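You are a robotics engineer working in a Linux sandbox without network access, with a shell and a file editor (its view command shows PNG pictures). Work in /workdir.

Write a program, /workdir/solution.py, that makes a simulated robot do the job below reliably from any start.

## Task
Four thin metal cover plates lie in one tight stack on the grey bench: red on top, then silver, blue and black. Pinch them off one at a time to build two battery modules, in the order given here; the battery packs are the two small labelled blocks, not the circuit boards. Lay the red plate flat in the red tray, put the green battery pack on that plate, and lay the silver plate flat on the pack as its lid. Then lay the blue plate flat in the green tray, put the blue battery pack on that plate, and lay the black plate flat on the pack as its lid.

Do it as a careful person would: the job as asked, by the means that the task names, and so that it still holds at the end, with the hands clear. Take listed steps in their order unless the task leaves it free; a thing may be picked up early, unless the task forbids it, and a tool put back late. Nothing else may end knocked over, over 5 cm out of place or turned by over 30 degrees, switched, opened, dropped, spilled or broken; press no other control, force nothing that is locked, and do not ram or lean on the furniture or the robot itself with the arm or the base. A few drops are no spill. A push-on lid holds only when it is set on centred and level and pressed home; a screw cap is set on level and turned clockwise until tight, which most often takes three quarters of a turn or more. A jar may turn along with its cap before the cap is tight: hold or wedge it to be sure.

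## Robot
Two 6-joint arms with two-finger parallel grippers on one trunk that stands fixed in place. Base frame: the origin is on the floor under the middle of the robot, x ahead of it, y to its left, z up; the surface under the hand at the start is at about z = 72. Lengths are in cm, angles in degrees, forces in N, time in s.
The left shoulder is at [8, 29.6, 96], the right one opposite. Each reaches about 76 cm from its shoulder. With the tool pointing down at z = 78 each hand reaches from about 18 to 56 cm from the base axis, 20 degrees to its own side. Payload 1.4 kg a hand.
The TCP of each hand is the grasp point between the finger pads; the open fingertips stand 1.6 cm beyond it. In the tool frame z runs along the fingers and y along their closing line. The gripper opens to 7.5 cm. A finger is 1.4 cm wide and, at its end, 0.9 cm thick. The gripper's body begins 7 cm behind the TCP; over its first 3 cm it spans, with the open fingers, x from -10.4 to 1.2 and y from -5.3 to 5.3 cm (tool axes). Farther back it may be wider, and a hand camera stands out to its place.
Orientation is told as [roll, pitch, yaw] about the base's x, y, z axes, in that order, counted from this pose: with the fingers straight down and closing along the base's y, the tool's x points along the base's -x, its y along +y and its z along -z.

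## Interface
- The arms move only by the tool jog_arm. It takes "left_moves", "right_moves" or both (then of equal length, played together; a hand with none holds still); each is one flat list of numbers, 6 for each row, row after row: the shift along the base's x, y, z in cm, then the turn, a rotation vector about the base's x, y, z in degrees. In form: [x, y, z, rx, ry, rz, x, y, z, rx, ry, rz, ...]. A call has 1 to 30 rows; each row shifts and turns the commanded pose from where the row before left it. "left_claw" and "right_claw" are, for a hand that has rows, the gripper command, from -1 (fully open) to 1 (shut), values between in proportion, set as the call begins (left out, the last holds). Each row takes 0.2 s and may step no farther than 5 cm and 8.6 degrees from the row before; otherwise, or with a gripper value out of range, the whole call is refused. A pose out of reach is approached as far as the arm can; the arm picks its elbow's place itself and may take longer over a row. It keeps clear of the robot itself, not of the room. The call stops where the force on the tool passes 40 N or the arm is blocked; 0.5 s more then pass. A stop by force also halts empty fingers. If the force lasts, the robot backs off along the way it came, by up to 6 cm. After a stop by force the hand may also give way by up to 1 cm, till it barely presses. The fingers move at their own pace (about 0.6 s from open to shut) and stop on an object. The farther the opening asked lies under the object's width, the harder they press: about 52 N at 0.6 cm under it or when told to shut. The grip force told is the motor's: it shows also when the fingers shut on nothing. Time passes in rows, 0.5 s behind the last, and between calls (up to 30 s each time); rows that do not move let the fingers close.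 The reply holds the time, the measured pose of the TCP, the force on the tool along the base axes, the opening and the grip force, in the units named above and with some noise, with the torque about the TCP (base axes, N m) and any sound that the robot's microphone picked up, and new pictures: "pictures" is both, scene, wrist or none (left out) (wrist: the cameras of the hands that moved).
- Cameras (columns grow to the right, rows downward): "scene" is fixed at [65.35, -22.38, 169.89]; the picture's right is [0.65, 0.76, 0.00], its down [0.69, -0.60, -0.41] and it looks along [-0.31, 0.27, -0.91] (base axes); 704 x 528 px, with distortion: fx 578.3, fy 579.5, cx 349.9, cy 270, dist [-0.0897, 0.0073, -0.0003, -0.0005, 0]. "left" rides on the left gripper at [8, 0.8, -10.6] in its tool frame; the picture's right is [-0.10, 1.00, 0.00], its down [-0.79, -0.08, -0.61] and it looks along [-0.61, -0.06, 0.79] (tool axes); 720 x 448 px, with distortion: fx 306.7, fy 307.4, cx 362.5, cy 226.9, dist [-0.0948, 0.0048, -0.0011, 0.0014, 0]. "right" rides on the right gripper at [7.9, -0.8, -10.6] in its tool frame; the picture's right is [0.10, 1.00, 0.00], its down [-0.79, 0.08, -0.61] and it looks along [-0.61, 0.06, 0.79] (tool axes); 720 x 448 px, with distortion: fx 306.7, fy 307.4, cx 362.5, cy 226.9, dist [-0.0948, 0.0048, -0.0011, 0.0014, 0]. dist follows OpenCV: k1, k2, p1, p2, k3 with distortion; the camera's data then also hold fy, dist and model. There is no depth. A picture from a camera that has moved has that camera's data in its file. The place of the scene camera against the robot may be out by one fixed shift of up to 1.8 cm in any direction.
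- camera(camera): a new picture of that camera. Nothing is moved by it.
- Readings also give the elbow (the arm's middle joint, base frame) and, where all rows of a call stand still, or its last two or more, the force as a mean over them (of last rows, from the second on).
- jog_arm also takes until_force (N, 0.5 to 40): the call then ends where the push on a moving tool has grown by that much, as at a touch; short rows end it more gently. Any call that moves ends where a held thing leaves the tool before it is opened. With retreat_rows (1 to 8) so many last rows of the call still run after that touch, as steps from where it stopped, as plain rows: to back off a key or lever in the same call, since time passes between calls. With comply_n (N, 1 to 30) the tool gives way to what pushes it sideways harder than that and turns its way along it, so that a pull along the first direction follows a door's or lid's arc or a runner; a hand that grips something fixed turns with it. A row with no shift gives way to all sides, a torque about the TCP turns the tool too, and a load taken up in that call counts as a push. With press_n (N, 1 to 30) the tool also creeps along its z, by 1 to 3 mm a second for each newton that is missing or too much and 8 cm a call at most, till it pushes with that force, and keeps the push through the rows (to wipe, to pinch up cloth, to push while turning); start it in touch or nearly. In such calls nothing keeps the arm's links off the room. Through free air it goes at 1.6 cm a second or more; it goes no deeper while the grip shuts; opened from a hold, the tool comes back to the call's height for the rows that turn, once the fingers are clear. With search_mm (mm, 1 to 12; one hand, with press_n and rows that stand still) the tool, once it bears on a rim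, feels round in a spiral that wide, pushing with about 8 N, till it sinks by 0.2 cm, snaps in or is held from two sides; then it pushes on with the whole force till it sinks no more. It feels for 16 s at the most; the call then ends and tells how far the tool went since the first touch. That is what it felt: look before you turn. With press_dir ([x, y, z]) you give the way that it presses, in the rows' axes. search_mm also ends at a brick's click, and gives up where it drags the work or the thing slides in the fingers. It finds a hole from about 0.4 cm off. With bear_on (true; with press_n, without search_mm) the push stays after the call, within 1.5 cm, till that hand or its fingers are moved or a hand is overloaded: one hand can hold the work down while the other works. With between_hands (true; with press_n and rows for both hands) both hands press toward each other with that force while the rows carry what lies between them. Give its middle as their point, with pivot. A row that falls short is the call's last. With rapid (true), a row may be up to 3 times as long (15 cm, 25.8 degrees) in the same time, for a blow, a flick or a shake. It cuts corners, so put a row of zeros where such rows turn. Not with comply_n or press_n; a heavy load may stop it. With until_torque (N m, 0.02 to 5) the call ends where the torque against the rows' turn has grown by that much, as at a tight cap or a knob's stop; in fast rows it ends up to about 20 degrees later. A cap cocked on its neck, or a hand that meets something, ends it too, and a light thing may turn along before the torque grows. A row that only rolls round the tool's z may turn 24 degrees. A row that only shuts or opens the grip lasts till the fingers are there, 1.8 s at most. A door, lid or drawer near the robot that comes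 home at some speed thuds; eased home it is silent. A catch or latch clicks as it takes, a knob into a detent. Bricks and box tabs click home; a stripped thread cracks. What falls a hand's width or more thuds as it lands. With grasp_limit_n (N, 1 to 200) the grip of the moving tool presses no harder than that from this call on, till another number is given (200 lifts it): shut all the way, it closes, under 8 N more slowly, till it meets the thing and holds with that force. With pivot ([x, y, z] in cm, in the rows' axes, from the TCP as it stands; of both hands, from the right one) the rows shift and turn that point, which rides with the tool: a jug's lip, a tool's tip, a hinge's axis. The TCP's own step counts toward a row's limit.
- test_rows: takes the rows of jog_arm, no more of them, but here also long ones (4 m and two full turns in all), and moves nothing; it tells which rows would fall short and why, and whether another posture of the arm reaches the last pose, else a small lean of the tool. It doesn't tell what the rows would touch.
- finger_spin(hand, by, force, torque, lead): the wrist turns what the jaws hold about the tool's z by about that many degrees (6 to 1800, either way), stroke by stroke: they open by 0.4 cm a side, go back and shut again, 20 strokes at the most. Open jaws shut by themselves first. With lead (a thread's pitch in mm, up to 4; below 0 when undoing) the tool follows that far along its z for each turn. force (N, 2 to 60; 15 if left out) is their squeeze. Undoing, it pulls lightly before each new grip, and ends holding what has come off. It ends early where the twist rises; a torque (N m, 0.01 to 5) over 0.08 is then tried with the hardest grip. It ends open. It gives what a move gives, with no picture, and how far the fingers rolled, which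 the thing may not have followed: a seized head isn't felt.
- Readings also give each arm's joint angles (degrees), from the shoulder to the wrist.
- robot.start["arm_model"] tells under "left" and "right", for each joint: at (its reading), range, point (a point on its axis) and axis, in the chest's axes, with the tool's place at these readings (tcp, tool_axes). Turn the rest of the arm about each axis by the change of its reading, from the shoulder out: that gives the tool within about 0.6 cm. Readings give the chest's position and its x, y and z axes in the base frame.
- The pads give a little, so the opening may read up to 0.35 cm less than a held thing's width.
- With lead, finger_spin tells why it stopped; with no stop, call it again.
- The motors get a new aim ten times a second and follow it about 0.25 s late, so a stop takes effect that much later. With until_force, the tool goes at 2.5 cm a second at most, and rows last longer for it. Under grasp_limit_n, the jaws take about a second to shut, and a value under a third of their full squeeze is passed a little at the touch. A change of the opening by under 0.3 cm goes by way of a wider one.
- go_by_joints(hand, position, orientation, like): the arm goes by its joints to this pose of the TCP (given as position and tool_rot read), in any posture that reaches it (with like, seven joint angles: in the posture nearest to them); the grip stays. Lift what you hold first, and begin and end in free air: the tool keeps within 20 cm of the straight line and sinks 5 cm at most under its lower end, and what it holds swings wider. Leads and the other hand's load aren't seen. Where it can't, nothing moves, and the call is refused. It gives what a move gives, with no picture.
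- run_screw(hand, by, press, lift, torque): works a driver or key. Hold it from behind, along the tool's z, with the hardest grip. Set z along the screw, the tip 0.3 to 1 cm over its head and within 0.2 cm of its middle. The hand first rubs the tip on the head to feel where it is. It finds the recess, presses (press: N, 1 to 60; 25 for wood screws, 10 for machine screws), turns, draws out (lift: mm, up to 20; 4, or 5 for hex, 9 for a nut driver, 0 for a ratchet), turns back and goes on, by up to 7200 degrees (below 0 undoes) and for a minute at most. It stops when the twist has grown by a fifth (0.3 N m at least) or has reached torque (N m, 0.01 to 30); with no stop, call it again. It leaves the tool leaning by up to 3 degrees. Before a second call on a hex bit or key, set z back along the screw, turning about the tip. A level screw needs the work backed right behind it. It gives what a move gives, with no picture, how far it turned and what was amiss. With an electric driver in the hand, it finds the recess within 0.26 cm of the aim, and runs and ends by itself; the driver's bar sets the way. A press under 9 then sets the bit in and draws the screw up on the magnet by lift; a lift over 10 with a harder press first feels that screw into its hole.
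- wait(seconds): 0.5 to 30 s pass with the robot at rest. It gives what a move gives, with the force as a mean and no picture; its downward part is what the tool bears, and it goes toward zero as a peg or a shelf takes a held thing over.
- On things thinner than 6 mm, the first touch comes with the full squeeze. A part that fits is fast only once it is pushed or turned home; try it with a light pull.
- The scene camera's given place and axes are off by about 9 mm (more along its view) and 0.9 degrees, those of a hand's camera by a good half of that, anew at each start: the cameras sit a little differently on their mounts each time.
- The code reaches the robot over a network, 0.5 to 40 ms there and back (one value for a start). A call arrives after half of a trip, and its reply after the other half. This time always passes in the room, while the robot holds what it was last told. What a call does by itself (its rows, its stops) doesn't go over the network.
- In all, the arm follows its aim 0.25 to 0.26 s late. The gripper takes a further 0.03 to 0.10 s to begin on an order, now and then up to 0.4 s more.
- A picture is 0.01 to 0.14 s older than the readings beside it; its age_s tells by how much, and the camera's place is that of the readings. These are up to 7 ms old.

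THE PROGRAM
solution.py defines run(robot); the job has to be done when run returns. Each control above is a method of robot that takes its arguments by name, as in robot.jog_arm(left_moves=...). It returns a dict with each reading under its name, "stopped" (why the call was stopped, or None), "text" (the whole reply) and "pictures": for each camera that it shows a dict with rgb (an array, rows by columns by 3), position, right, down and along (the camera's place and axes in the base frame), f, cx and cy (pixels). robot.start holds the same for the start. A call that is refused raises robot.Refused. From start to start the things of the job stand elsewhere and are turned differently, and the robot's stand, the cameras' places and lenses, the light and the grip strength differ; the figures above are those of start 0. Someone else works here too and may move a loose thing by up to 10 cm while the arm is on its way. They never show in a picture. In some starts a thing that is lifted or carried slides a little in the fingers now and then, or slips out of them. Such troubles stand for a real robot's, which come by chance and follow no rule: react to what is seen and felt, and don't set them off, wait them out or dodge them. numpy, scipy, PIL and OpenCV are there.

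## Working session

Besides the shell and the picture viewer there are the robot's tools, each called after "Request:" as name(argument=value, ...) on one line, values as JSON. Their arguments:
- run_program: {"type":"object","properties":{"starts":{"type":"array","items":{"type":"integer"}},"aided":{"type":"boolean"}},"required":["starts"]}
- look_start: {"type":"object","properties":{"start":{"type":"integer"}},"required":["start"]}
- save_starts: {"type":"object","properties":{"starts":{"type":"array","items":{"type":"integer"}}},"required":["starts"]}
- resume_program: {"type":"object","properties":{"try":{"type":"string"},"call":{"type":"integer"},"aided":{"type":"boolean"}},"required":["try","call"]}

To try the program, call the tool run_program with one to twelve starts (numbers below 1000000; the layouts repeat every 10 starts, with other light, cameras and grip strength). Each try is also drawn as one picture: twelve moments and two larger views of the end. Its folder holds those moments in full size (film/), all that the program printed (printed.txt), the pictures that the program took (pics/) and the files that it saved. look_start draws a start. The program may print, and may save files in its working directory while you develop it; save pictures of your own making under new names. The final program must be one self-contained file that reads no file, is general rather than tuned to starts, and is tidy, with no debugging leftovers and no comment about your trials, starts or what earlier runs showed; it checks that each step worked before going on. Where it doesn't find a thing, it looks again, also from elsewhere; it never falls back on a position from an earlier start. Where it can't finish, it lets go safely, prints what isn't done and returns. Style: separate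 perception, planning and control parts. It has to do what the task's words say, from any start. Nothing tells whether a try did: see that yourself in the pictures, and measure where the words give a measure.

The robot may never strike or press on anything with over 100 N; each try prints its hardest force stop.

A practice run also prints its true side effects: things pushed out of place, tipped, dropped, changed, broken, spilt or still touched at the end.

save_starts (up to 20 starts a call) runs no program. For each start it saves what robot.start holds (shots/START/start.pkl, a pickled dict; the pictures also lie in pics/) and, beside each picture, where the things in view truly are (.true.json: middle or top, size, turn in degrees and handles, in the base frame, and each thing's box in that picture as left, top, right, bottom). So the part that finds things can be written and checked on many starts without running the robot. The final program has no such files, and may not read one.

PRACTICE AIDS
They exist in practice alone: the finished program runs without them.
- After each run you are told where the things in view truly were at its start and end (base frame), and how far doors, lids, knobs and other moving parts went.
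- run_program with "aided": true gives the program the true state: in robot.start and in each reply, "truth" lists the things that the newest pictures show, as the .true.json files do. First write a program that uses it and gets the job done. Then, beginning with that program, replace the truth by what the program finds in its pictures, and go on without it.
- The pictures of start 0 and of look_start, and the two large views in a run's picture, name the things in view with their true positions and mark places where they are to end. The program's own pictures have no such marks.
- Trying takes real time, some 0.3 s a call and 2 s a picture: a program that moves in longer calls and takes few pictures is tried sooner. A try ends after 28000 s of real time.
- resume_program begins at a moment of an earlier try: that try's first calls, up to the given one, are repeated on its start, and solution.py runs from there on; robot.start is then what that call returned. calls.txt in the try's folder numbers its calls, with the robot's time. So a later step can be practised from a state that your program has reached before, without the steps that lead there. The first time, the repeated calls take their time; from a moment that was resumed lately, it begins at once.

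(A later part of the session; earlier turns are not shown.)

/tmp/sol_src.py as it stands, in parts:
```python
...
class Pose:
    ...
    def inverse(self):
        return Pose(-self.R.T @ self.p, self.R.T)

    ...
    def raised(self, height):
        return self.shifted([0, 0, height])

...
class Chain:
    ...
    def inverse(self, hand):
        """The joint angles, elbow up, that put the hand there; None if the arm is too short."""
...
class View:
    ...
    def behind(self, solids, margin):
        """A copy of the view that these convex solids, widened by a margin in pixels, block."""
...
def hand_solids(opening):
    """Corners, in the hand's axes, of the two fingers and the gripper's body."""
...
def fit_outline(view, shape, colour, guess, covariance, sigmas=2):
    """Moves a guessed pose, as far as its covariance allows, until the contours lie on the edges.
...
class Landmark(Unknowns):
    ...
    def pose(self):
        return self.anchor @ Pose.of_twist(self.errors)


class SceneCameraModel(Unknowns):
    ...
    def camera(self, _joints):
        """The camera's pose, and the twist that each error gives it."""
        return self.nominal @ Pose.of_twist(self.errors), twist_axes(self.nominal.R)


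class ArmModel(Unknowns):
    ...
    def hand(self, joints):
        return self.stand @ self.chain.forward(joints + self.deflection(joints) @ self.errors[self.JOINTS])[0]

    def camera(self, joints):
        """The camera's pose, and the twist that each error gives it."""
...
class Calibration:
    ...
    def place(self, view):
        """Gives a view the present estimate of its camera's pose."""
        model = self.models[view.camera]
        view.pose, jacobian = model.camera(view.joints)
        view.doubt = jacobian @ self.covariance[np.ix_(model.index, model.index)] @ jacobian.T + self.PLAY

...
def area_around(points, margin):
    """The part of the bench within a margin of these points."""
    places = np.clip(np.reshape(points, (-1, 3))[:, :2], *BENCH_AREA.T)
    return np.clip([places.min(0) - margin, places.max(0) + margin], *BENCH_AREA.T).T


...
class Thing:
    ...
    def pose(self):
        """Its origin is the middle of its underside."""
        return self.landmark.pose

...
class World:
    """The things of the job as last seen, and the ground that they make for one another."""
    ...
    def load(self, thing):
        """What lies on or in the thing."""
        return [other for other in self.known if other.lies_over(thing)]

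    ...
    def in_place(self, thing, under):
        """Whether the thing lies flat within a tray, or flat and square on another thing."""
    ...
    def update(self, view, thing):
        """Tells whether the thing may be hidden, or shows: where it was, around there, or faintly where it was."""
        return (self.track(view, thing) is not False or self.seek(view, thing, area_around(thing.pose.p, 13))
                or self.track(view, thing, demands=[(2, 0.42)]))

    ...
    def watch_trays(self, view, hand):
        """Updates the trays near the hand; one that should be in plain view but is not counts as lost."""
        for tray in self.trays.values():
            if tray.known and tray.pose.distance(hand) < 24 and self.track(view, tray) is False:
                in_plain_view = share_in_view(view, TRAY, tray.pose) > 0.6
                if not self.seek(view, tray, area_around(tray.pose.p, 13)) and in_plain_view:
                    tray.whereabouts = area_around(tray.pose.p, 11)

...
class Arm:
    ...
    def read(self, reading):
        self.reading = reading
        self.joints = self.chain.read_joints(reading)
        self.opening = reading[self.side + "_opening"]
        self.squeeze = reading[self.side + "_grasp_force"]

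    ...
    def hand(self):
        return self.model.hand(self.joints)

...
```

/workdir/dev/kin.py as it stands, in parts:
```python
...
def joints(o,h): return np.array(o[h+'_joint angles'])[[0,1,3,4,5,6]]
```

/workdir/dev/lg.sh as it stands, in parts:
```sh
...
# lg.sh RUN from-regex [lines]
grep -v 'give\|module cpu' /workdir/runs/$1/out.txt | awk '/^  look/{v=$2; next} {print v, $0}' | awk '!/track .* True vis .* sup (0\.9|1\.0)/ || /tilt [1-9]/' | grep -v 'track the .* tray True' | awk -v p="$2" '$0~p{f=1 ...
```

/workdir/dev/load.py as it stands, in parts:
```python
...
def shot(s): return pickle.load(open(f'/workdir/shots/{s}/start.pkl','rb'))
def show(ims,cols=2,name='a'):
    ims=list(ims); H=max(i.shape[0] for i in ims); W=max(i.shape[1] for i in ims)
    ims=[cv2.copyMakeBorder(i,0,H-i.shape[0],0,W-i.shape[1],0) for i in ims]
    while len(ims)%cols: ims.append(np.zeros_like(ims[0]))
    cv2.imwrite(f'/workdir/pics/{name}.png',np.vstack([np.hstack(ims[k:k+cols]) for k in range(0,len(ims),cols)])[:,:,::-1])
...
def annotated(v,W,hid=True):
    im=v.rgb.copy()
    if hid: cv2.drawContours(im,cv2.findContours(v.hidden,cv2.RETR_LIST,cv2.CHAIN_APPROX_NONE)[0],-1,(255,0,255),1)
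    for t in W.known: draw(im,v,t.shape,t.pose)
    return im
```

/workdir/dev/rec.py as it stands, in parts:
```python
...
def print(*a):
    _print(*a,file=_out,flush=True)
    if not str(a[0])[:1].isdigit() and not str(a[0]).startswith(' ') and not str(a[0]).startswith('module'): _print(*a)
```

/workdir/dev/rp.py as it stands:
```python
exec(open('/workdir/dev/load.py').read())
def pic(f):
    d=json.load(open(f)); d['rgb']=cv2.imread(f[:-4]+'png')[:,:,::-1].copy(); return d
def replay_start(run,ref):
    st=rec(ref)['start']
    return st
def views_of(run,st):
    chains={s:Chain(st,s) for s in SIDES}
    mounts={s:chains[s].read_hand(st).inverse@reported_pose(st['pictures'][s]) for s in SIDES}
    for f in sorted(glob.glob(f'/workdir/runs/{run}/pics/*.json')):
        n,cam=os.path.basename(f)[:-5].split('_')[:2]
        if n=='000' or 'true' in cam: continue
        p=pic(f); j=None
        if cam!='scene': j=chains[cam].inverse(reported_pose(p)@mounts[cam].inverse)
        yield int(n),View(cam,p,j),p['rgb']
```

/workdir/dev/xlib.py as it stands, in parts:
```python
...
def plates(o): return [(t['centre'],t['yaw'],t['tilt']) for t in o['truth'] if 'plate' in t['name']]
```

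View /workdir/pics/a.png

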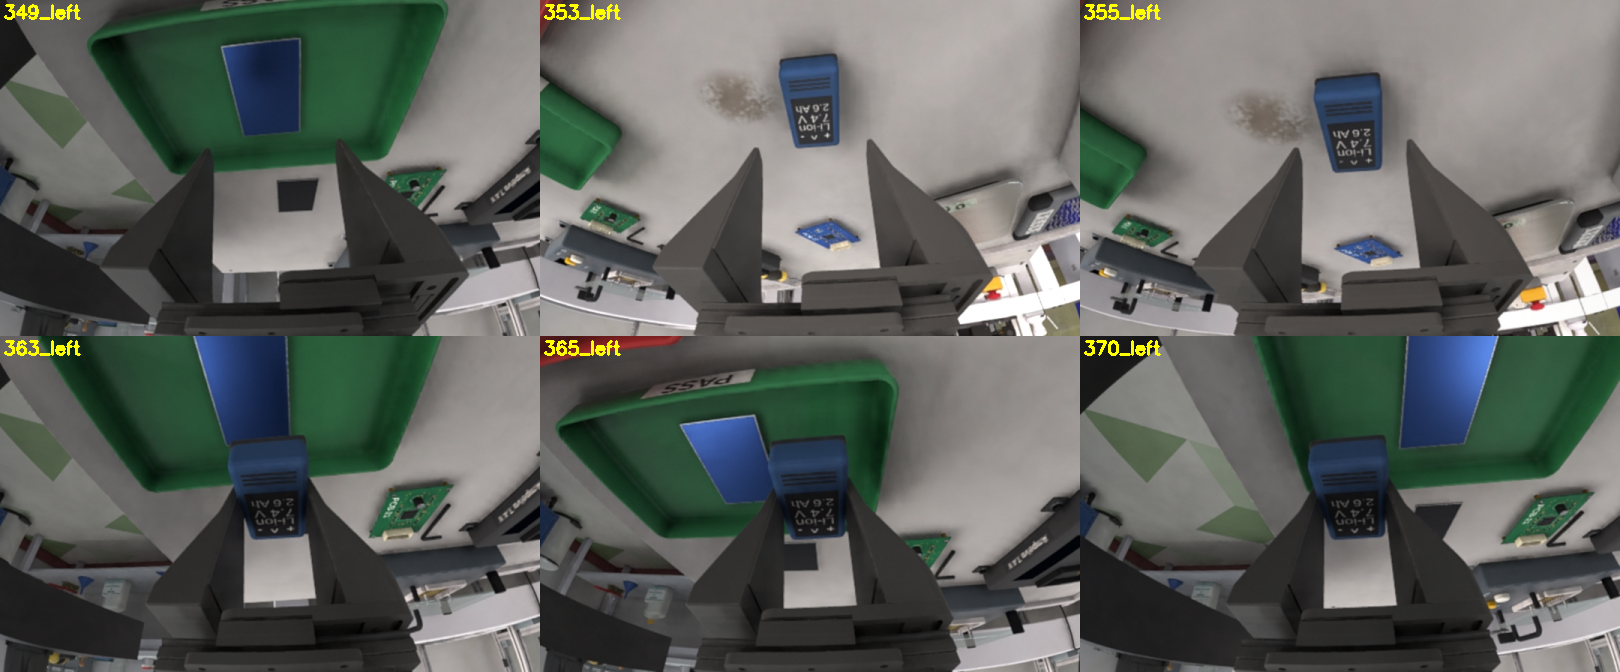

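```bash
cd /workdir && cat >> dev/rp.py <<'E'
def trace(W):
    import functools
    G=globals(); LAST={}
    fo=G['fit_outline']
    def f2(*a):
        LAST['s']=fo(*a); return LAST['s']
    G['fit_outline']=f2
    tr,sk,bf=World.track,World.seek,World.best_fit
    def track(w,v,t,**k):
        r=tr(w,v,t,**k); s=LAST.get('s')
        if r is not None and not (r and s.support>.8 and t.shape is TRAY) and W.verbose: print('   track',t,r,'vis %.2f sup %.2f sur %.0f'%(s.visible,s.support,s.surprise) if s else '',t.pose.p,'yaw %.0f tilt %.0f'%(t.pose.yaw,t.pose.tilt))
        return r
    def best(w,v,t,g):
        LAST['f']=bf(w,v,t,g); return LAST['f']
    def seek(w,v,t,a):
        r=sk(w,v,t,a); f=LAST['f']
        if W.verbose: print('   seek',t,r,'merit %.2f vis %.2f at %s yaw %.0f tilt %.0f'%(f.merit,f.sighting.visible,f.pose.p,f.pose.yaw,f.pose.tilt) if f else '')
        return r
    World.track,World.seek,World.best_fit=track,seek,best
    W.verbose=True
E
python3 - <<'E'
exec(open('/workdir/dev/rp.py').read())
st=shot(203); W=World(st); C=W.calibration; trace(W); W.verbose=False
blue=W.plates['blue']; blue.stacked_on=(); blue.layer=9; pack=W.packs['blue']; ims=[]
for n,v,rgb in views_of('026_start203',st):
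    C.place(v); v.rgb=rgb
    if n>387: break
    W.verbose=n>=343
    if v.camera=='scene':
        if n<10:
            for t in [*W.trays.values(),pack]: W.seek(v,t,BENCH_AREA)
        continue
    mm=C.models[v.camera]; hand=mm.hand(v.joints); sol=hand_solids(3.7 if n in(363,365,370) else 7.5)
    if n in (363,365,370): sol.append(hold.inverse@PACK.body)
    if W.verbose: print(n,v.camera,v.joints)
    v=v.behind([hand@s for s in sol],7)
    W.watch_trays(v,hand)
    if n==343: W.seek(v,blue,area_around(np.array([41,-7,72.]),9))
    if n in (345,349,363,365,370): W.update(v,blue); print('  in place',W.in_place(blue,W.trays['green']),blue.pose.p,W.trays['green'].pose.p,W.trays['green'].known)
    if n in (353,355): W.update(v,pack); hold=(pack.pose.inverse@hand.raised(-2.5))
    if n in (349,363,365,370): ims.append(annotated(v,W))
show(ims,2)
E
```

```text
343 right [32.67 44.96 66.89 71.12 92.19 -1.2 ]
   seek the blue plate True merit 0.98 vis 1.00 at [40.9  -5.54 72.4 ] yaw 93 tilt 0
345 right [ 37.28  66.5   34.89  81.06  92.09 -17.7 ]
   track the blue plate True vis 0.80 sup 0.68 sur 0 [40.91 -5.56 72.4 ] yaw 93 tilt 0
  in place True [40.91 -5.56 72.4 ] [41.09 -5.34 72.  ] True
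349 left [ 47.21  53.64  66.6   42.84  79.6  -40.26]
   track the blue plate True vis 1.00 sup 1.00 sur 5 [40.92 -5.41 72.39] yaw 93 tilt 0
  in place True [40.92 -5.41 72.39] [41.09 -5.3  72.01] True
353 left [ 14.62  59.35  56.63  44.83  86.3  -12.29]
   track the blue pack True vis 1.00 sup 0.98 sur 2 [57.37 18.04 72.  ] yaw -26 tilt 0
355 left [ 14.61  62.25  57.17  41.76  86.26 -12.34]
   track the blue pack True vis 1.00 sup 0.97 sur 2 [57.4  18.05 71.99] yaw -26 tilt 0
363 left [ 49.03  59.63  58.58  45.74  80.01 -38.55]
   track the green tray False vis 0.45 sup 0.01 sur 1 [41.15 -5.29 72.01] yaw 3 tilt 0
   seek the green tray False 
   track the blue plate False  [40.97 -5.4  72.39] yaw 93 tilt 0
   seek the blue plate False merit 0.36 vis 0.45 at [39.65 -4.36 72.4 ] yaw 93 tilt 0
   track the blue plate False  [40.97 -5.4  72.39] yaw 93 tilt 0
  in place True [40.97 -5.4  72.39] [41.15 -5.29 72.01] True
365 left [ 41.7   70.56  38.65  57.26  78.4  -45.97]
   track the green tray False vis 0.81 sup 0.43 sur 2 [41.15 -5.29 72.01] yaw 3 tilt 0
   seek the green tray False merit 0.70 vis 0.81 at [41.64 -5.34 72.  ] yaw 3 tilt 0
   track the blue plate False vis 0.73 sup 0.60 sur 8 [40.97 -5.4  72.39] yaw 93 tilt 0
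   seek the blue plate False merit 0.67 vis 0.74 at [41.06 -5.38 72.  ] yaw 94 tilt 0
   track the blue plate False vis 0.76 sup 0.25 sur 3 [40.97 -5.4  72.39] yaw 93 tilt 0
  in place True [40.97 -5.4  72.39] [41.15 -5.29 72.01] False
370 left [ 55.26  49.96  76.76  35.95  81.48 -32.46]
   track the blue plate False  [40.97 -5.4  72.39] yaw 93 tilt 0
   seek the blue plate True merit 0.78 vis 0.69 at [40.4  -4.57 72.  ] yaw 93 tilt 0
  in place False [40.4  -4.58 72.  ] [41.14 -5.29 72.01] False
380 left [ 14.41  60.76  56.99  43.87  86.3  -12.44]
385 right [27.87 57.44 44.5  81.19 92.16 -0.9 ]
387 right [ 37.51  67.49  33.94  81.53  91.9  -17.99]
```

View /workdir/pics/a.png

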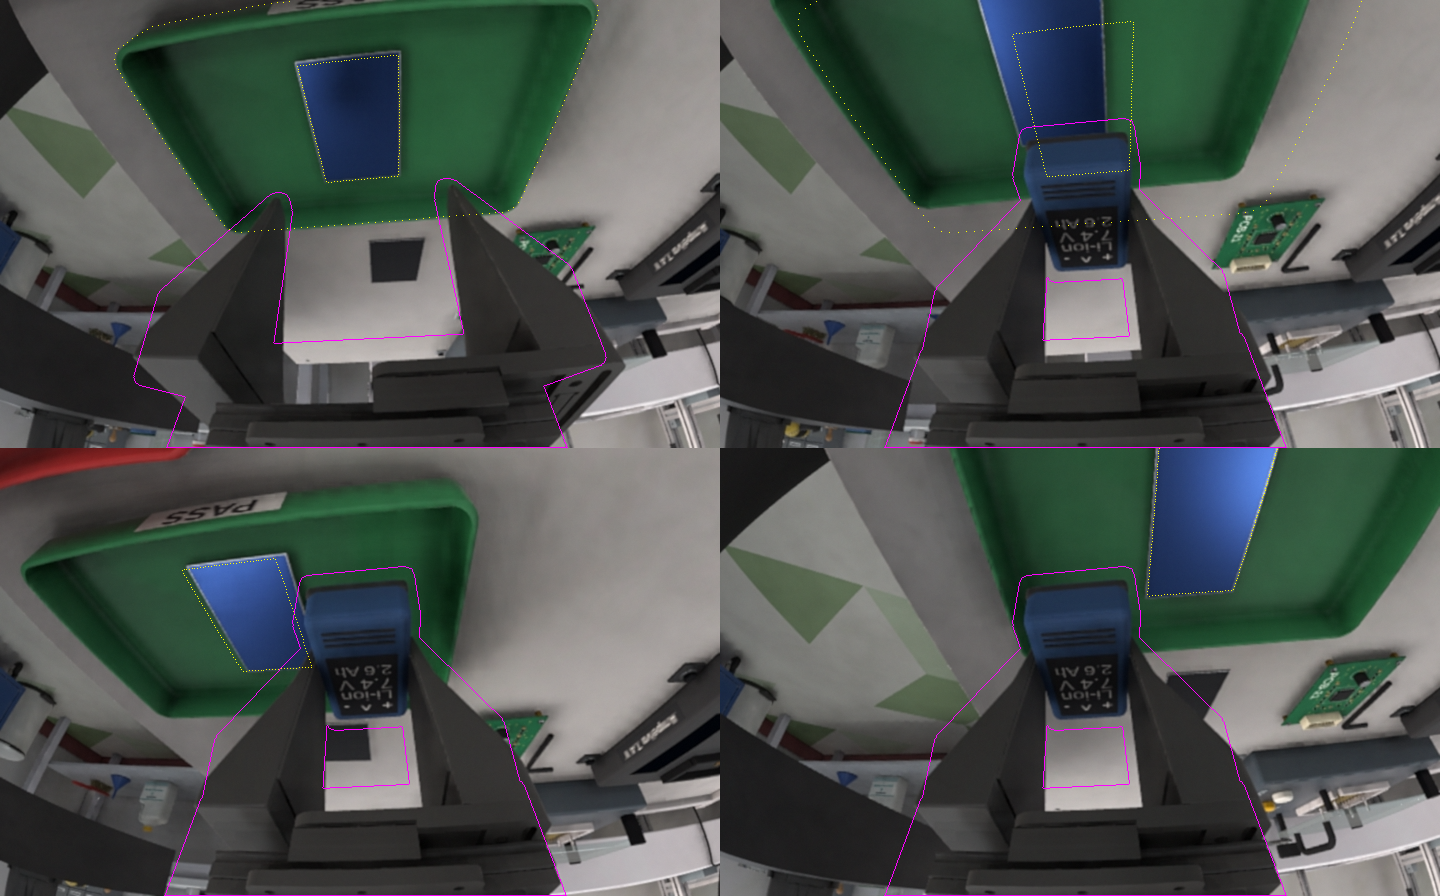

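```bash
cd /workdir && cat dev/m3.py | head -40; sed -n '305,330p' runs/026_start203/calls.txt | awk '{printf "%s:%s%s ", $1, $2, ($4=="camera"?"C":"")}'; for n in 363 365 370; do python3 -c "
import json;d=json.load(open('runs/026_start203/pics/${n}_left.json'));print(d['position'],d['age_s'])"; done; python3 - <<'E'
exec(open('/workdir/dev/rp.py').read())
from scipy.optimize import least_squares
st=shot(203); W=World(st); C=W.calibration
blue=W.plates['blue']; blue.stacked_on=(); blue.layer=9; tray=W.trays['green']
for n,v,rgb in views_of('026_start203',st):
    C.place(v); v.rgb=rgb
    if n>370: break
    if v.camera=='scene':
        if n<10:
            for t in W.trays.values(): W.seek(v,t,BENCH_AREA)
        continue
    mm=C.models[v.camera]; hand=mm.hand(v.joints); sol=hand_solids(3.7 if n>=363 else 7.5)
    v=v.behind([hand@s for s in sol],7)
    if n<363:
        W.watch_trays(v,hand)
        if n==343: W.seek(v,blue,area_around(np.array([41,-7,72.]),9))
        if n in (345,349): W.update(v,blue)
        continue
    cv2.rectangle(v.hidden,(290,120),(420,290),1,-1)
    print(n,v.joints)
    for j in range(6):
        res=[]
        for d in np.arange(-12,12.1,.5):
            q=v.joints.copy(); q[j]+=d; v.pose=mm.camera(q)[0]
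            s=fit_outline(v,TRAY,'green',tray.pose,np.diag([.15,.15,.1,.3,.3,.3])**2)
            res.append((s.support if s else 0,-s.surprise if s else 0,d))
        print('  joint',j,['%.2f %.1f %.1f'%r for r in sorted(res,key=lambda r:-(r[0]+r[1]/50))[:2]])
E
```

```text
exec(open('/workdir/dev/load.py').read())
rows=pickle.load(open('/tmp/m2.pkl','rb')); R={}; out=[]
def off(o,s):
    if o.get(s+'_grasp_force',0)<4 or o[s+'_opening']<1.5: return None
    p=np.array(o[s+'_position']); c=[np.array(x['centre']) for x in o.get('truth') or [] if ('plate' in x['name'] or 'pack' in x['name']) and x['centre'][2]>74.99]
    c=[q for q in c if np.linalg.norm(q-p)<9]
    return min(c,key=lambda q:np.linalg.norm(q-p+[0,0,1.6]))-p if c else None
for x in rows:
    if x[3]<5 or x[9]: continue
    if x[0] not in R: R[x[0]]=pickle.load(open(f'/workdir/runs/{x[0]}/rec.pkl','rb'))['log']
    L=R[x[0]]; a=off(L[x[1]-1][2],x[2]); nxt=[e for e in L[x[1]:x[1]+2] if e[0]!='camera']
    if a is None or not nxt or x[2]+'_moves' not in nxt[0][1]: continue
    m=np.reshape(nxt[0][1][x[2]+'_moves'],(-1,6)).sum(0)
    b=off(nxt[0][2],x[2])
    if b is None or np.linalg.norm(m[:3])>8 or np.linalg.norm(m[3:])>15: continue
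    out.append((x[5][:4].max(),np.linalg.norm(a-b),x[0],x[1],x[5]))
out.sort(key=lambda o:-o[0])
for o in out[:45]: print('%.1f %.2f'%o[:2],*o[2:])
print(np.percentile([o[1] for o in out[45:]],[50,90,100]),len(out))
305:545.9 306:551.7 307:552.4 308:552.4C 309:556.7 310:557.6 311:557.6C 312:560.2 313:560.2C 314:563.4 315:564.3 316:565.4 317:567.8 318:568.9 319:570.6 320:574.2 321:574.2C 322:581.3 323:581.3C 324:587.1 325:588.8 326:592.2 327:592.2C 328:601.2 329:603.9 330:605.5 [40.57, 1.14, 86.22] 0.053
[47.01, 4.26, 85.64] 0.023
[34.11, 0.61, 86.28] 0.034
363 [ 49.03  59.63  58.58  45.74  80.01 -38.55]
  joint 0 ['0.18 -0.6 -0.5', '0.16 -0.8 -1.0']
  joint 1 ['0.56 -5.8 -2.5', '0.55 -7.6 -2.0']
  joint 2 ['1.00 -3.8 -3.0', '1.00 -4.1 -2.5']
  joint 3 ['0.34 -0.4 -1.0', '0.36 -1.8 -1.5']
  joint 4 ['0.20 -1.8 0.5', '0.15 -0.4 1.0']
  joint 5 ['0.33 -0.0 -2.0', '0.32 -0.3 -1.5']
365 [ 41.7   70.56  38.65  57.26  78.4  -45.97]
  joint 0 ['0.72 -8.7 0.5', '0.47 -3.3 0.0']
  joint 1 ['0.71 -8.0 0.5', '0.47 -3.3 0.0']
  joint 2 ['0.70 -5.3 0.5', '0.56 -2.2 1.0']
  joint 3 ['0.71 -10.7 0.5', '0.47 -3.3 0.0']
  joint 4 ['0.47 -3.3 0.0', '0.50 -5.5 0.5']
  joint 5 ['0.54 -3.2 -0.5', '0.54 -3.5 -1.0']
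370 [ 55.26  49.96  76.76  35.95  81.48 -32.46]
  joint 0 ['0.40 -0.4 1.5', '0.39 -0.7 2.0']
  joint 1 ['0.73 -4.7 -1.0', '0.71 -3.7 -0.5']
  joint 2 ['1.00 -1.4 -1.0', '1.00 -7.1 -0.5']
  joint 3 ['1.00 -6.4 -1.5', '1.00 -9.6 -1.0']
  joint 4 ['0.61 -1.5 1.5', '0.59 -2.3 2.0']
  joint 5 ['0.52 -7.7 -2.5', '0.57 -10.7 -2.0']
```

```bash
cd /workdir && cat > solution.py <<'E'
def run(robot):
    def say(t, o):
        print(t, o["time_s"], o["left_position"], o["left_tool_rot"], o["left_contact_force"], o["left_joint angles"], [x["centre"] for x in o.get("truth", []) if "pack" in x["name"]])
    say("start", robot.start)
    robot.camera(camera="left")
    for s in (0.5, 0.5, 2.0):
        say("wait", robot.wait(seconds=s))
        robot.camera(camera="left")
    say("row", robot.jog_arm(left_moves=[0]*6))
    robot.camera(camera="left")
E
```

```text
(no output)
```

Request:
resume_program(try="026_start203", call=320, aided=true)

```text
start 203: the program ran to its end; ended at 581 s after 9 calls; force stops 0; side effects: pack is still touched; plate doesn't lie flat; plate doesn't lie flat; picture: runs/033_start203/film.png
truly, at the start (base frame, cm): aluminium plate middle [44.0, -22.0, 72.7], turned -90.0 degrees; red rework tray middle [32.7, 10.6, 73.2], turned 174.0 degrees; battery pack middle [29.0, 31.6, 73.1], turned 121.0 degrees; aluminium plate middle [44.0, -22.0, 72.5], turned -90.0 degrees; aluminium plate middle [44.0, -22.0, 72.3], turned -90.0 degrees; green pass tray middle [41.4, -6.1, 73.2], turned -178.0 degrees; battery pack middle [57.9, 16.7, 73.1], turned -116.0 degrees; aluminium plate middle [44.0, -22.0, 72.1], turned -90.0 degrees; flash button middle [59.2, -44.0, 77.2], slid to -0.0 (shut 0.0, open 0.4); test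 button middle [59.2, -39.0, 77.2], slid to -0.0 (shut 0.0, open 0.4); inspect button middle [65.0, 42.0, 78.7], slid to -0.0 (shut 0.0, open 0.4); circuit board middle [58.0, -22.0, 72.9], turned -86.0 degrees; tester lid clamp middle [67.1, -56.8, 81.7], turned to 90.0 degrees (shut 0.0, open 90.0)
truly, at the end (base frame, cm): aluminium plate middle [30.9, 10.5, 72.5], turned -6.0 degrees; red rework tray middle [32.7, 9.9, 73.2], turned 175.0 degrees; battery pack middle [30.1, 11.1, 73.7], turned 84.0 degrees; aluminium plate middle [38.5, -4.9, 73.5], turned -88.0 degrees; aluminium plate middle [40.1, -3.7, 73.6], turned -90.0 degrees; green pass tray middle [41.2, -6.1, 73.2], turned -178.0 degrees; battery pack middle [41.0, -8.1, 76.6], turned -178.0 degrees; aluminium plate middle [44.0, -22.0, 72.1], turned -90.0 degrees; circuit board middle [58.0, -22.0, 72.9], turned -86.0 degrees; hex key middle [65.5, -26.0, 72.2], turned -85.0 degrees; flash button middle [59.2, -44.0, 77.2], slid to -0.0 (shut 0.0, open 0.4); test button middle [59.2, -39.0, 77.2], slid to -0.0 (shut 0.0, open 0.4); tester lid clamp middle [67.1, -56.8, 81.7], turned to 90.0 degrees (shut 0.0, open 90.0); circuit board middle [82.0, 5.0, 72.9], turned 3.0 degrees; tester lid middle [72.8, -47.0, 80.0], turned to -0.0 degrees (shut 0.0, open 100.0)
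truly, parts that move: flash button slides from 0 (shut) to 4 (open) mm: -0 at the start, -0 to -0 on the way, -0 at the end; test button slides from 0 (shut) to 4 (open) mm: -0 at the start, -0 to -0 on the way, -0 at the end; inspect button slides from 0 (shut) to 4 (open) mm: -0 at the start, -0 to -0 on the way, -0 at the end; tester lid clamp turns from 0 (shut) to 90 (open) degrees: 90 at the start, 90 to 90 on the way, 90 at the end; engrave button slides from 0 (shut) to 4 (open) mm: -0 at the start, -0 to -0 on the way, -0 at the end; main switch turns from 0 (shut) to 90 (open) degrees: 0 at the start, 0 to 0 on the way, 0 at the end; tester lid turns from 0 (shut) to 100 (open) degrees: -0 at the start, -0 to -0 on the way, -0 at the end; reset button slides from 0 (shut) to 4 (open) mm: -0 at the start, -0 to -0 on the way, -0 at the end
start 575.2 [40.41, -9.69, 78.69] [2.3, -18.7, -89.5] [6.4, -6.5, -1.4] [48.8, 59.7, 0.0, 58.7, 45.8, 79.7, -38.8] [[30.1, 11.1, 73.7], [41.9, -9.0, 77.7]]
wait 576.3 [40.29, -9.57, 78.51] [2.0, -18.4, -89.4] [6.2, -5.9, -2.0] [48.8, 59.7, 0.0, 59.1, 45.7, 79.7, -38.8] [[30.1, 11.1, 73.7], [41.0, -8.1, 76.6]]
wait 577.3 [40.29, -9.57, 78.51] [2.0, -18.4, -89.4] [6.4, -7.1, -1.8] [48.8, 59.7, 0.0, 59.1, 45.7, 79.7, -38.8] [[30.1, 11.1, 73.7], [41.0, -8.1, 76.6]]
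wait 579.8 [40.27, -9.57, 78.51] [2.0, -18.4, -89.4] [5.7, -6.5, -2.1] [48.8, 59.7, 0.0, 59.1, 45.7, 79.7, -38.9] [[30.1, 11.1, 73.7], [41.0, -8.1, 76.6]]
row 580.5 [40.26, -9.57, 78.51] [2.0, -18.4, -89.4] [4.9, -5.7, -2.8] [48.8, 59.7, 0.0, 59.1, 45.7, 79.7, -38.9] [[30.1, 11.1, 73.7], [41.0, -8.1, 76.6]]
```

```bash
cd /workdir && cat > solution.py <<'E'
import time
import numpy as np
def run(robot):
    def pk(o):
        return [x["centre"] for x in o.get("truth", []) if "pack" in x["name"]][-1]
    def watch(tag, o):
        out = [pk(o)]
        for _ in range(5):
            time.sleep(0.15)
            out.append(pk(robot.camera(camera="left")))
        w = robot.wait(seconds=0.5)
        print(tag, o["left_position"], o["left_joint angles"][3], out, pk(w), w["left_position"], w["left_joint angles"][3])
    watch("start", robot.start)
    def move(v, n, still=1):
        s = np.diff((1 - np.cos(np.linspace(0, np.pi, n + 1))) / 2)
        return robot.jog_arm(left_moves=np.vstack([np.outer(s, v), np.zeros((still, 6))]).ravel().tolist())
    for tag, v, n in (("out", [6, 0, 0, 0, 0, 0], 5), ("in", [-12, 0, 0, 0, 0, 0], 7), ("out", [12, 0, 0, 0, 0, 0], 7), ("in", [-12, 0, 0, 0, 0, 0], 14)):
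        watch(tag, move(v, n))
E
```

```text
(no output)
```

Request:
resume_program(try="026_start203", call=320, aided=true)

```text
start 203: the program ran to its end; ended at 594 s after 34 calls; force stops 0; side effects: pack is still touched; plate doesn't lie flat; plate doesn't lie flat; picture: runs/034_start203/film.png
truly, at the start (base frame, cm): aluminium plate middle [44.0, -22.0, 72.7], turned -90.0 degrees; red rework tray middle [32.7, 10.6, 73.2], turned 174.0 degrees; battery pack middle [29.0, 31.6, 73.1], turned 121.0 degrees; aluminium plate middle [44.0, -22.0, 72.5], turned -90.0 degrees; aluminium plate middle [44.0, -22.0, 72.3], turned -90.0 degrees; green pass tray middle [41.4, -6.1, 73.2], turned -178.0 degrees; battery pack middle [57.9, 16.7, 73.1], turned -116.0 degrees; aluminium plate middle [44.0, -22.0, 72.1], turned -90.0 degrees; flash button middle [59.2, -44.0, 77.2], slid to -0.0 (shut 0.0, open 0.4); test button middle [59.2, -39.0, 77.2], slid to -0.0 (shut 0.0, open 0.4); inspect button middle [65.0, 42.0, 78.7], slid to -0.0 (shut 0.0, open 0.4); circuit board middle [58.0, -22.0, 72.9], turned -86.0 degrees; tester lid clamp middle [67.1, -56.8, 81.7], turned to 90.0 degrees (shut 0.0, open 90.0)
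truly, at the end (base frame, cm): aluminium plate middle [30.9, 10.5, 72.5], turned -6.0 degrees; red rework tray middle [32.7, 9.9, 73.2], turned 175.0 degrees; battery pack middle [30.1, 11.1, 73.7], turned 84.0 degrees; aluminium plate middle [38.5, -4.9, 73.5], turned -88.0 degrees; aluminium plate middle [40.0, -3.6, 73.6], turned -90.0 degrees; green pass tray middle [41.2, -6.0, 73.2], turned -178.0 degrees; battery pack middle [34.8, -8.1, 76.3], turned -179.0 degrees; aluminium plate middle [44.0, -22.0, 72.1], turned -90.0 degrees; circuit board middle [58.0, -22.0, 72.9], turned -86.0 degrees; flash button middle [59.2, -44.0, 77.2], slid to -0.0 (shut 0.0, open 0.4); test button middle [59.2, -39.0, 77.2], slid to -0.0 (shut 0.0, open 0.4); hex key middle [65.5, -26.0, 72.2], turned -85.0 degrees; tester lid clamp middle [67.1, -56.8, 81.7], turned to 90.0 degrees (shut 0.0, open 90.0); tester lid middle [72.8, -47.0, 80.0], turned to -0.0 degrees (shut 0.0, open 100.0)
truly, parts that move: flash button slides from 0 (shut) to 4 (open) mm: -0 at the start, -0 to -0 on the way, -0 at the end; test button slides from 0 (shut) to 4 (open) mm: -0 at the start, -0 to -0 on the way, -0 at the end; inspect button slides from 0 (shut) to 4 (open) mm: -0 at the start, -0 to -0 on the way, -0 at the end; tester lid clamp turns from 0 (shut) to 90 (open) degrees: 90 at the start, 90 to 90 on the way, 90 at the end; tester lid turns from 0 (shut) to 100 (open) degrees: -0 at the start, -0 to -0 on the way, -0 at the end; kitchen scale tare button slides from 0 (shut) to 2 (open) mm: -0 at the start, -0 to -0 on the way, -0 at the end
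start [40.47, -9.79, 78.69] 59.0 [[42.0, -9.2, 77.5], [41.7, -8.9, 77.1], [41.3, -8.5, 76.6], [41.1, -8.2, 76.3], [41.0, -8.2, 76.3], [41.0, -8.2, 76.3]] [41.0, -8.2, 76.3] [40.32, -9.62, 78.49] 59.4
out [46.62, -10.49, 80.61] 20.9 [[44.7, -7.2, 75.4], [44.4, -6.9, 74.9], [44.1, -6.6, 74.5], [44.0, -6.6, 74.5], [44.0, -6.6, 74.5], [43.9, -6.5, 74.5]] [43.8, -6.3, 74.6] [45.49, -9.41, 78.67] 23.5
in [33.93, -9.31, 77.66] 76.9 [[38.3, -12.4, 80.0], [38.3, -12.3, 80.0], [38.4, -12.5, 80.6], [38.4, -12.5, 80.5], [38.0, -12.0, 79.9], [37.7, -11.6, 79.4]] [35.7, -8.9, 76.6] [34.23, -9.75, 78.22] 76.9
out [46.51, -10.59, 80.26] 20.2 [[44.2, -6.9, 74.6], [43.9, -6.7, 74.4], [43.9, -6.6, 74.4], [43.8, -6.6, 74.4], [43.8, -6.6, 74.4], [43.7, -6.5, 74.4]] [43.6, -6.4, 74.5] [45.39, -9.56, 78.75] 23.2
in [34.1, -9.9, 78.77] 77.7 [[36.9, -10.8, 78.9], [36.5, -10.4, 78.4], [36.2, -9.9, 77.9], [35.9, -9.6, 77.6], [35.6, -9.1, 77.1], [35.2, -8.6, 76.6]] [34.8, -8.1, 76.3] [33.93, -9.68, 78.53] 78.3
```

```bash
cd /workdir && grep -h -H '^DRAG' runs/*/out.txt | cut -c1-140 | sed 's/runs\///; s/\/out.txt//' | tail -50; ls runs/026_start206/pics/*.png | xargs -n1 basename | tail -48 | tr '\n' ' '
```

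```text
016_start5:DRAG the silver plate n123 t212 [ 44.21  -0.86  73.89 -31.81   1.87 152.45]
016_start5:DRAG the silver plate n124 t212 [ 44.21  -0.86  73.89 -31.81   1.87 152.45]
016_start5:DRAG the silver plate n125 t212 [ 44.21  -0.86  73.89 -31.81   1.87 152.45]
016_start5:DRAG the silver plate n126 t212 [ 44.21  -0.86  73.89 -31.81   1.87 152.45]
016_start5:DRAG the silver plate n127 t212 [ 44.21  -0.86  73.89 -31.81   1.87 152.45]
016_start5:DRAG the silver plate n128 t212 [ 44.21  -0.86  73.89 -31.81   1.87 152.45]
016_start5:DRAG the silver plate n129 t212 [ 44.21  -0.86  73.89 -31.81   1.87 152.45]
016_start5:DRAG the silver plate n130 t212 [ 44.21  -0.86  73.89 -31.81   1.87 152.45]
017_start10:DRAG the red plate n98 t217 [43.95 -3.86 72.    0.   -0.01 -1.11]
017_start10:DRAG the red plate n117 t263 [39.81 -2.5  72.   -0.01  0.   -0.66]
017_start10:DRAG the red plate n136 t307 [39.85 -2.53 72.   -0.01  0.01 -0.79]
017_start10:DRAG the red plate n156 t354 [40.46 -2.31 72.   -0.01  0.01 -0.77]
017_start12:DRAG the red plate n116 t266 [ 40.53   7.81  73.54 -18.72   5.64 122.38]
017_start12:DRAG the red plate n123 t281 [ 39.53   7.74  72.4   -0.04   0.03 135.01]
017_start12:DRAG the green pack n190 t398 [ 43.63  11.32  72.48   1.4    3.07 121.78]
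017_start12:DRAG the silver plate n325 t664 [ 46.06   0.95  72.08   6.01   2.71 126.58]
017_start5:DRAG the green pack n102 t189 [ 41.82   5.7   72.53   2.99   0.7  174.54]
017_start5:DRAG the silver plate n422 t767 [ 48.62 -24.66  72.23   5.2    5.9  104.14]
017_start5:DRAG the silver plate n599 t1092 [ 51.3  -23.1   73.66  10.76 -18.56 113.56]
017_start5:DRAG the blue plate n908 t1606 [ 42.7  -28.24  72.28  -3.09  -4.25  91.05]
018_start38:DRAG the silver plate n182 [50.24  1.12 73.18] tilt 20 to [50.99  2.42 73.28]
018_start38:DRAG the silver plate n194 [50.19  1.12 73.16] tilt 20 to [50.94  2.42 73.29]
018_start38:DRAG the silver plate n206 [50.23  1.12 73.21] tilt 20 to [51.38  2.08 73.33]
018_start38:DRAG the silver plate n319 [51.45  1.46 72.  ] tilt 0 to [52.06  4.91 72.  ]
018_start38:DRAG the silver plate n363 [51.49  1.45 72.  ] tilt 0 to [52.1  4.9 72. ]
019_start40:DRAG the silver plate n136 [ 54.19 -14.77  72.58] tilt 12 to [ 56.11 -16.37  72.  ]
019_start40:DRAG the silver plate n147 [ 54.34 -14.5   72.  ] tilt 0 to [ 55.59 -16.66  72.  ]
019_start40:DRAG the silver plate n166 [ 55.25 -16.43  72.  ] tilt 0 to [ 54.5  -15.14  72.  ]
019_start40:DRAG the silver plate n184 [ 54.56 -15.    72.  ] tilt 0 to [ 55.71 -15.97  72.  ]
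019_start40:DRAG the silver plate n198 [ 54.6  -15.06  71.99] tilt 0 to [ 55.75 -16.03  72.  ]
019_start40:DRAG the silver plate n215 [ 55.26 -15.58  72.  ] tilt 0 to [ 56.01 -16.88  72.  ]
019_start40:DRAG the silver plate n268 [ 55.67 -16.46  72.  ] tilt 0 to [ 54.52 -17.43  72.  ]
019_start40:DRAG the silver plate n288 [ 54.83 -17.33  72.  ] tilt 0 to [ 55.58 -16.04  72.  ]
019_start40:DRAG the black plate n469 [ 42.55 -10.38  74.76] tilt 6 to [42.29 -8.91 74.74]
019_start41:DRAG the red plate n98 [ 47.1  -24.39  72.89] tilt 13 to [ 46.23 -29.32  72.6 ]
019_start41:DRAG the red plate n167 [47.3  -0.92 72.  ] tilt 0 to [48.71 -1.43 72.  ]
019_start48:DRAG the red plate n106 [40.23  6.95 73.59] tilt 18 to [40.49  8.43 73.45]
020_start44:DRAG the red plate n200 [40.69  8.05 74.93] tilt 46 to [37.4   9.25 72.4 ]
020_start44:DRAG the green pack n210 [54.11 -2.19 72.  ] tilt 0 to [52.96 -1.23 72.  ]
020_start47:DRAG the green pack n120 [45.08 11.48 72.55] tilt 3 to [46.49 11.99 72.4 ]
020_start47:DRAG the green pack n138 [46.35 11.9  72.4 ] tilt 0 to [47.85 11.9  72.4 ]
020_start47:DRAG the green pack n156 [47.91 11.71 72.4 ] tilt 0 to [46.5  12.22 72.4 ]
020_start47:DRAG the green pack n176 [46.71 12.32 72.4 ] tilt 0 to [51.41 10.61 72.4 ]
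020_start47:DRAG the red plate n215 [48.2   6.47 72.4 ] tilt 0 to [46.29  8.07 72.4 ]
020_start47:DRAG the green pack n254 [40.82 18.04 72.  ] tilt 0 to [41.25 20.5  72.  ]
020_start47:DRAG the silver plate n473 [26.54 11.06 72.  ] tilt 0 to [30.37 14.28 72.  ]
020_start47:DRAG the green pack n551 [43.51  4.29 72.47] tilt 2 to [44.12  7.74 72.53]
020_start47:DRAG the green pack n614 [48.03 10.29 72.6 ] tilt 0 to [47.28  8.99 72.6 ]
020_start47:DRAG the green pack n624 [49.17 12.67 72.6 ] tilt 0 to [48.56  9.22 72.6 ]
025_start49:DRAG the blue pack n208 [61.74 17.55 72.  ] tilt 0 to [55.16 19.95 72.  ]
421_right.png 423_right.png 436_right.png 447_right.png 451_right.png 454_right.png 456_right.png 459_right.png 462_right.png 466_right.png 468_right.png 471_scene.png 474_right.png 477_right.png 479_right.png 482_scene.png 485_right.png 488_right.png 490_right.png 493_scene.png 496_right.png 499_right.png 501_right.png 504_scene.png 507_right.png 510_right.png 512_right.png 515_scene.png 518_right.png 521_right.png 523_right.png 526_scene.png 529_right.png 532_right.png 534_right.png 537_scene.png 540_right.png 542_right.png 551_right.png 553_right.png 556_scene.png 559_right.png 562_right.png 564_right.png 567_scene.png 570_right.png 573_right.png 575_right.png 
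```

View /workdir/runs/026_start206/film.png

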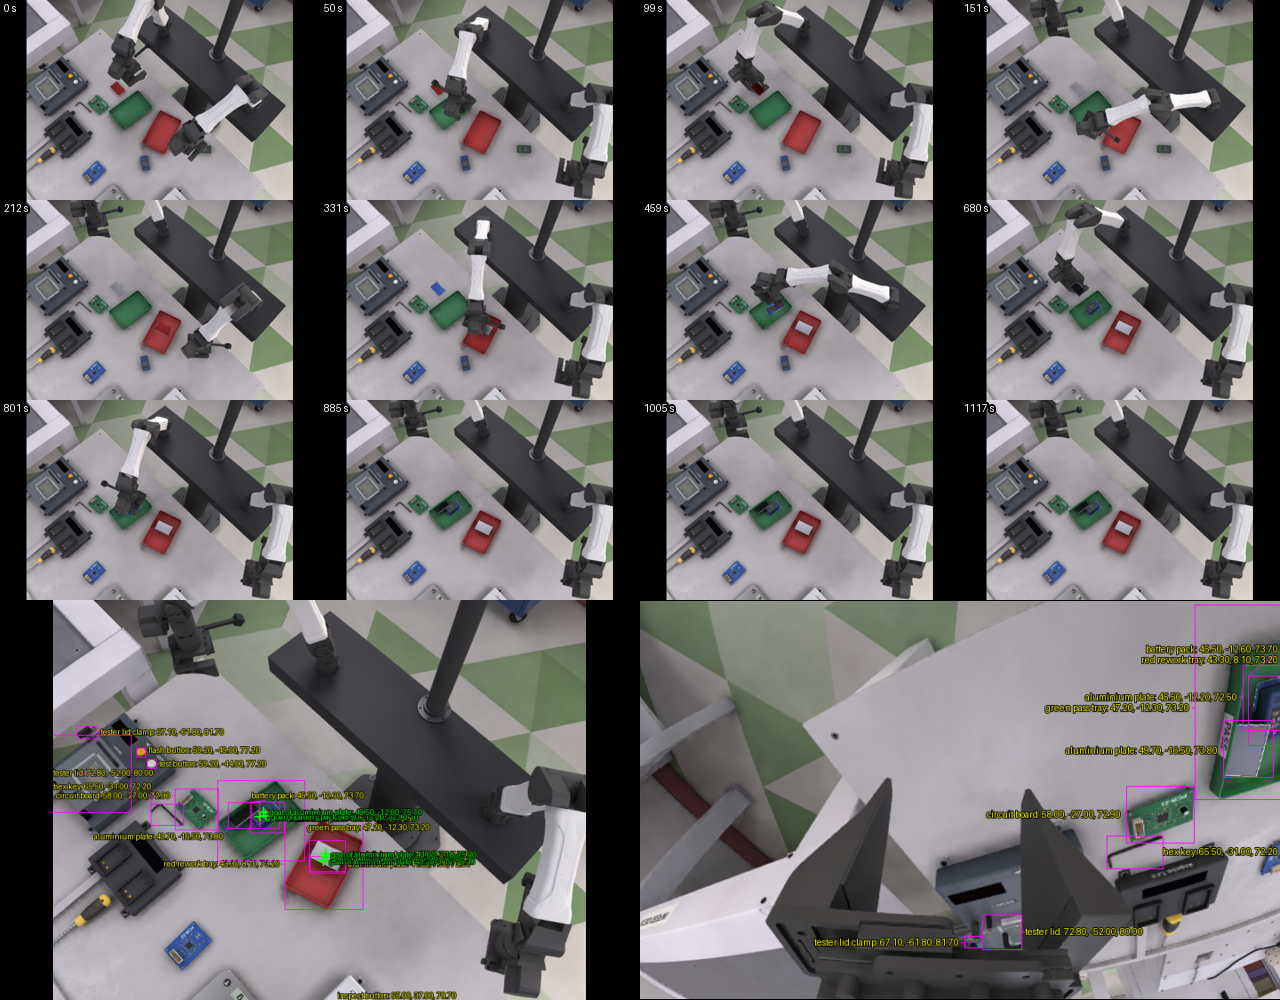

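```bash
cd /workdir; ls; wc -l src/*.py; cat build.sh; ls dev
```

```text
__pycache__
bak
build.sh
dev
pics
runs
shots
solution.py
src
start0
   37 src/00_head.py
  166 src/10_geometry.py
  111 src/20_views.py
  249 src/30_outlines.py
  159 src/40_calibration.py
  311 src/50_world.py
  285 src/60_planning.py
  167 src/70_control.py
  254 src/80_handling.py
  186 src/90_job.py
 1925 total
#!/bin/bash
cd /workdir; cat src/[0-9]*.py "$@" > solution.py; python3 -m py_compile solution.py && echo built
D.pkl
E.pkl
a1.py
a2.py
a3.py
a4.py
a5.py
a6.py
a7.py
b1.py
b2.py
b3.py
b4.py
base.py
c1.py
c2.py
c3.py
c4.py
c5.py
cov.py
d1.py
drop.py
e1.py
e2.py
e3.py
e4.py
e5.py
e6.py
e7.py
e8.py
ed.py
hook.py
i1.py
kin.py
lg.sh
load.py
m1.py
m2.py
m3.py
m4.py
p1.py
p2.py
peek.py
pp.py
r1.py
r2.py
rec.py
rim.py
rp.py
short.py
sil.py
sv.py
t1.py
t2.py
t3.py
t4.py
t5.py
t6.py
t7.py
vis.py
wb.py
xlib.py
```

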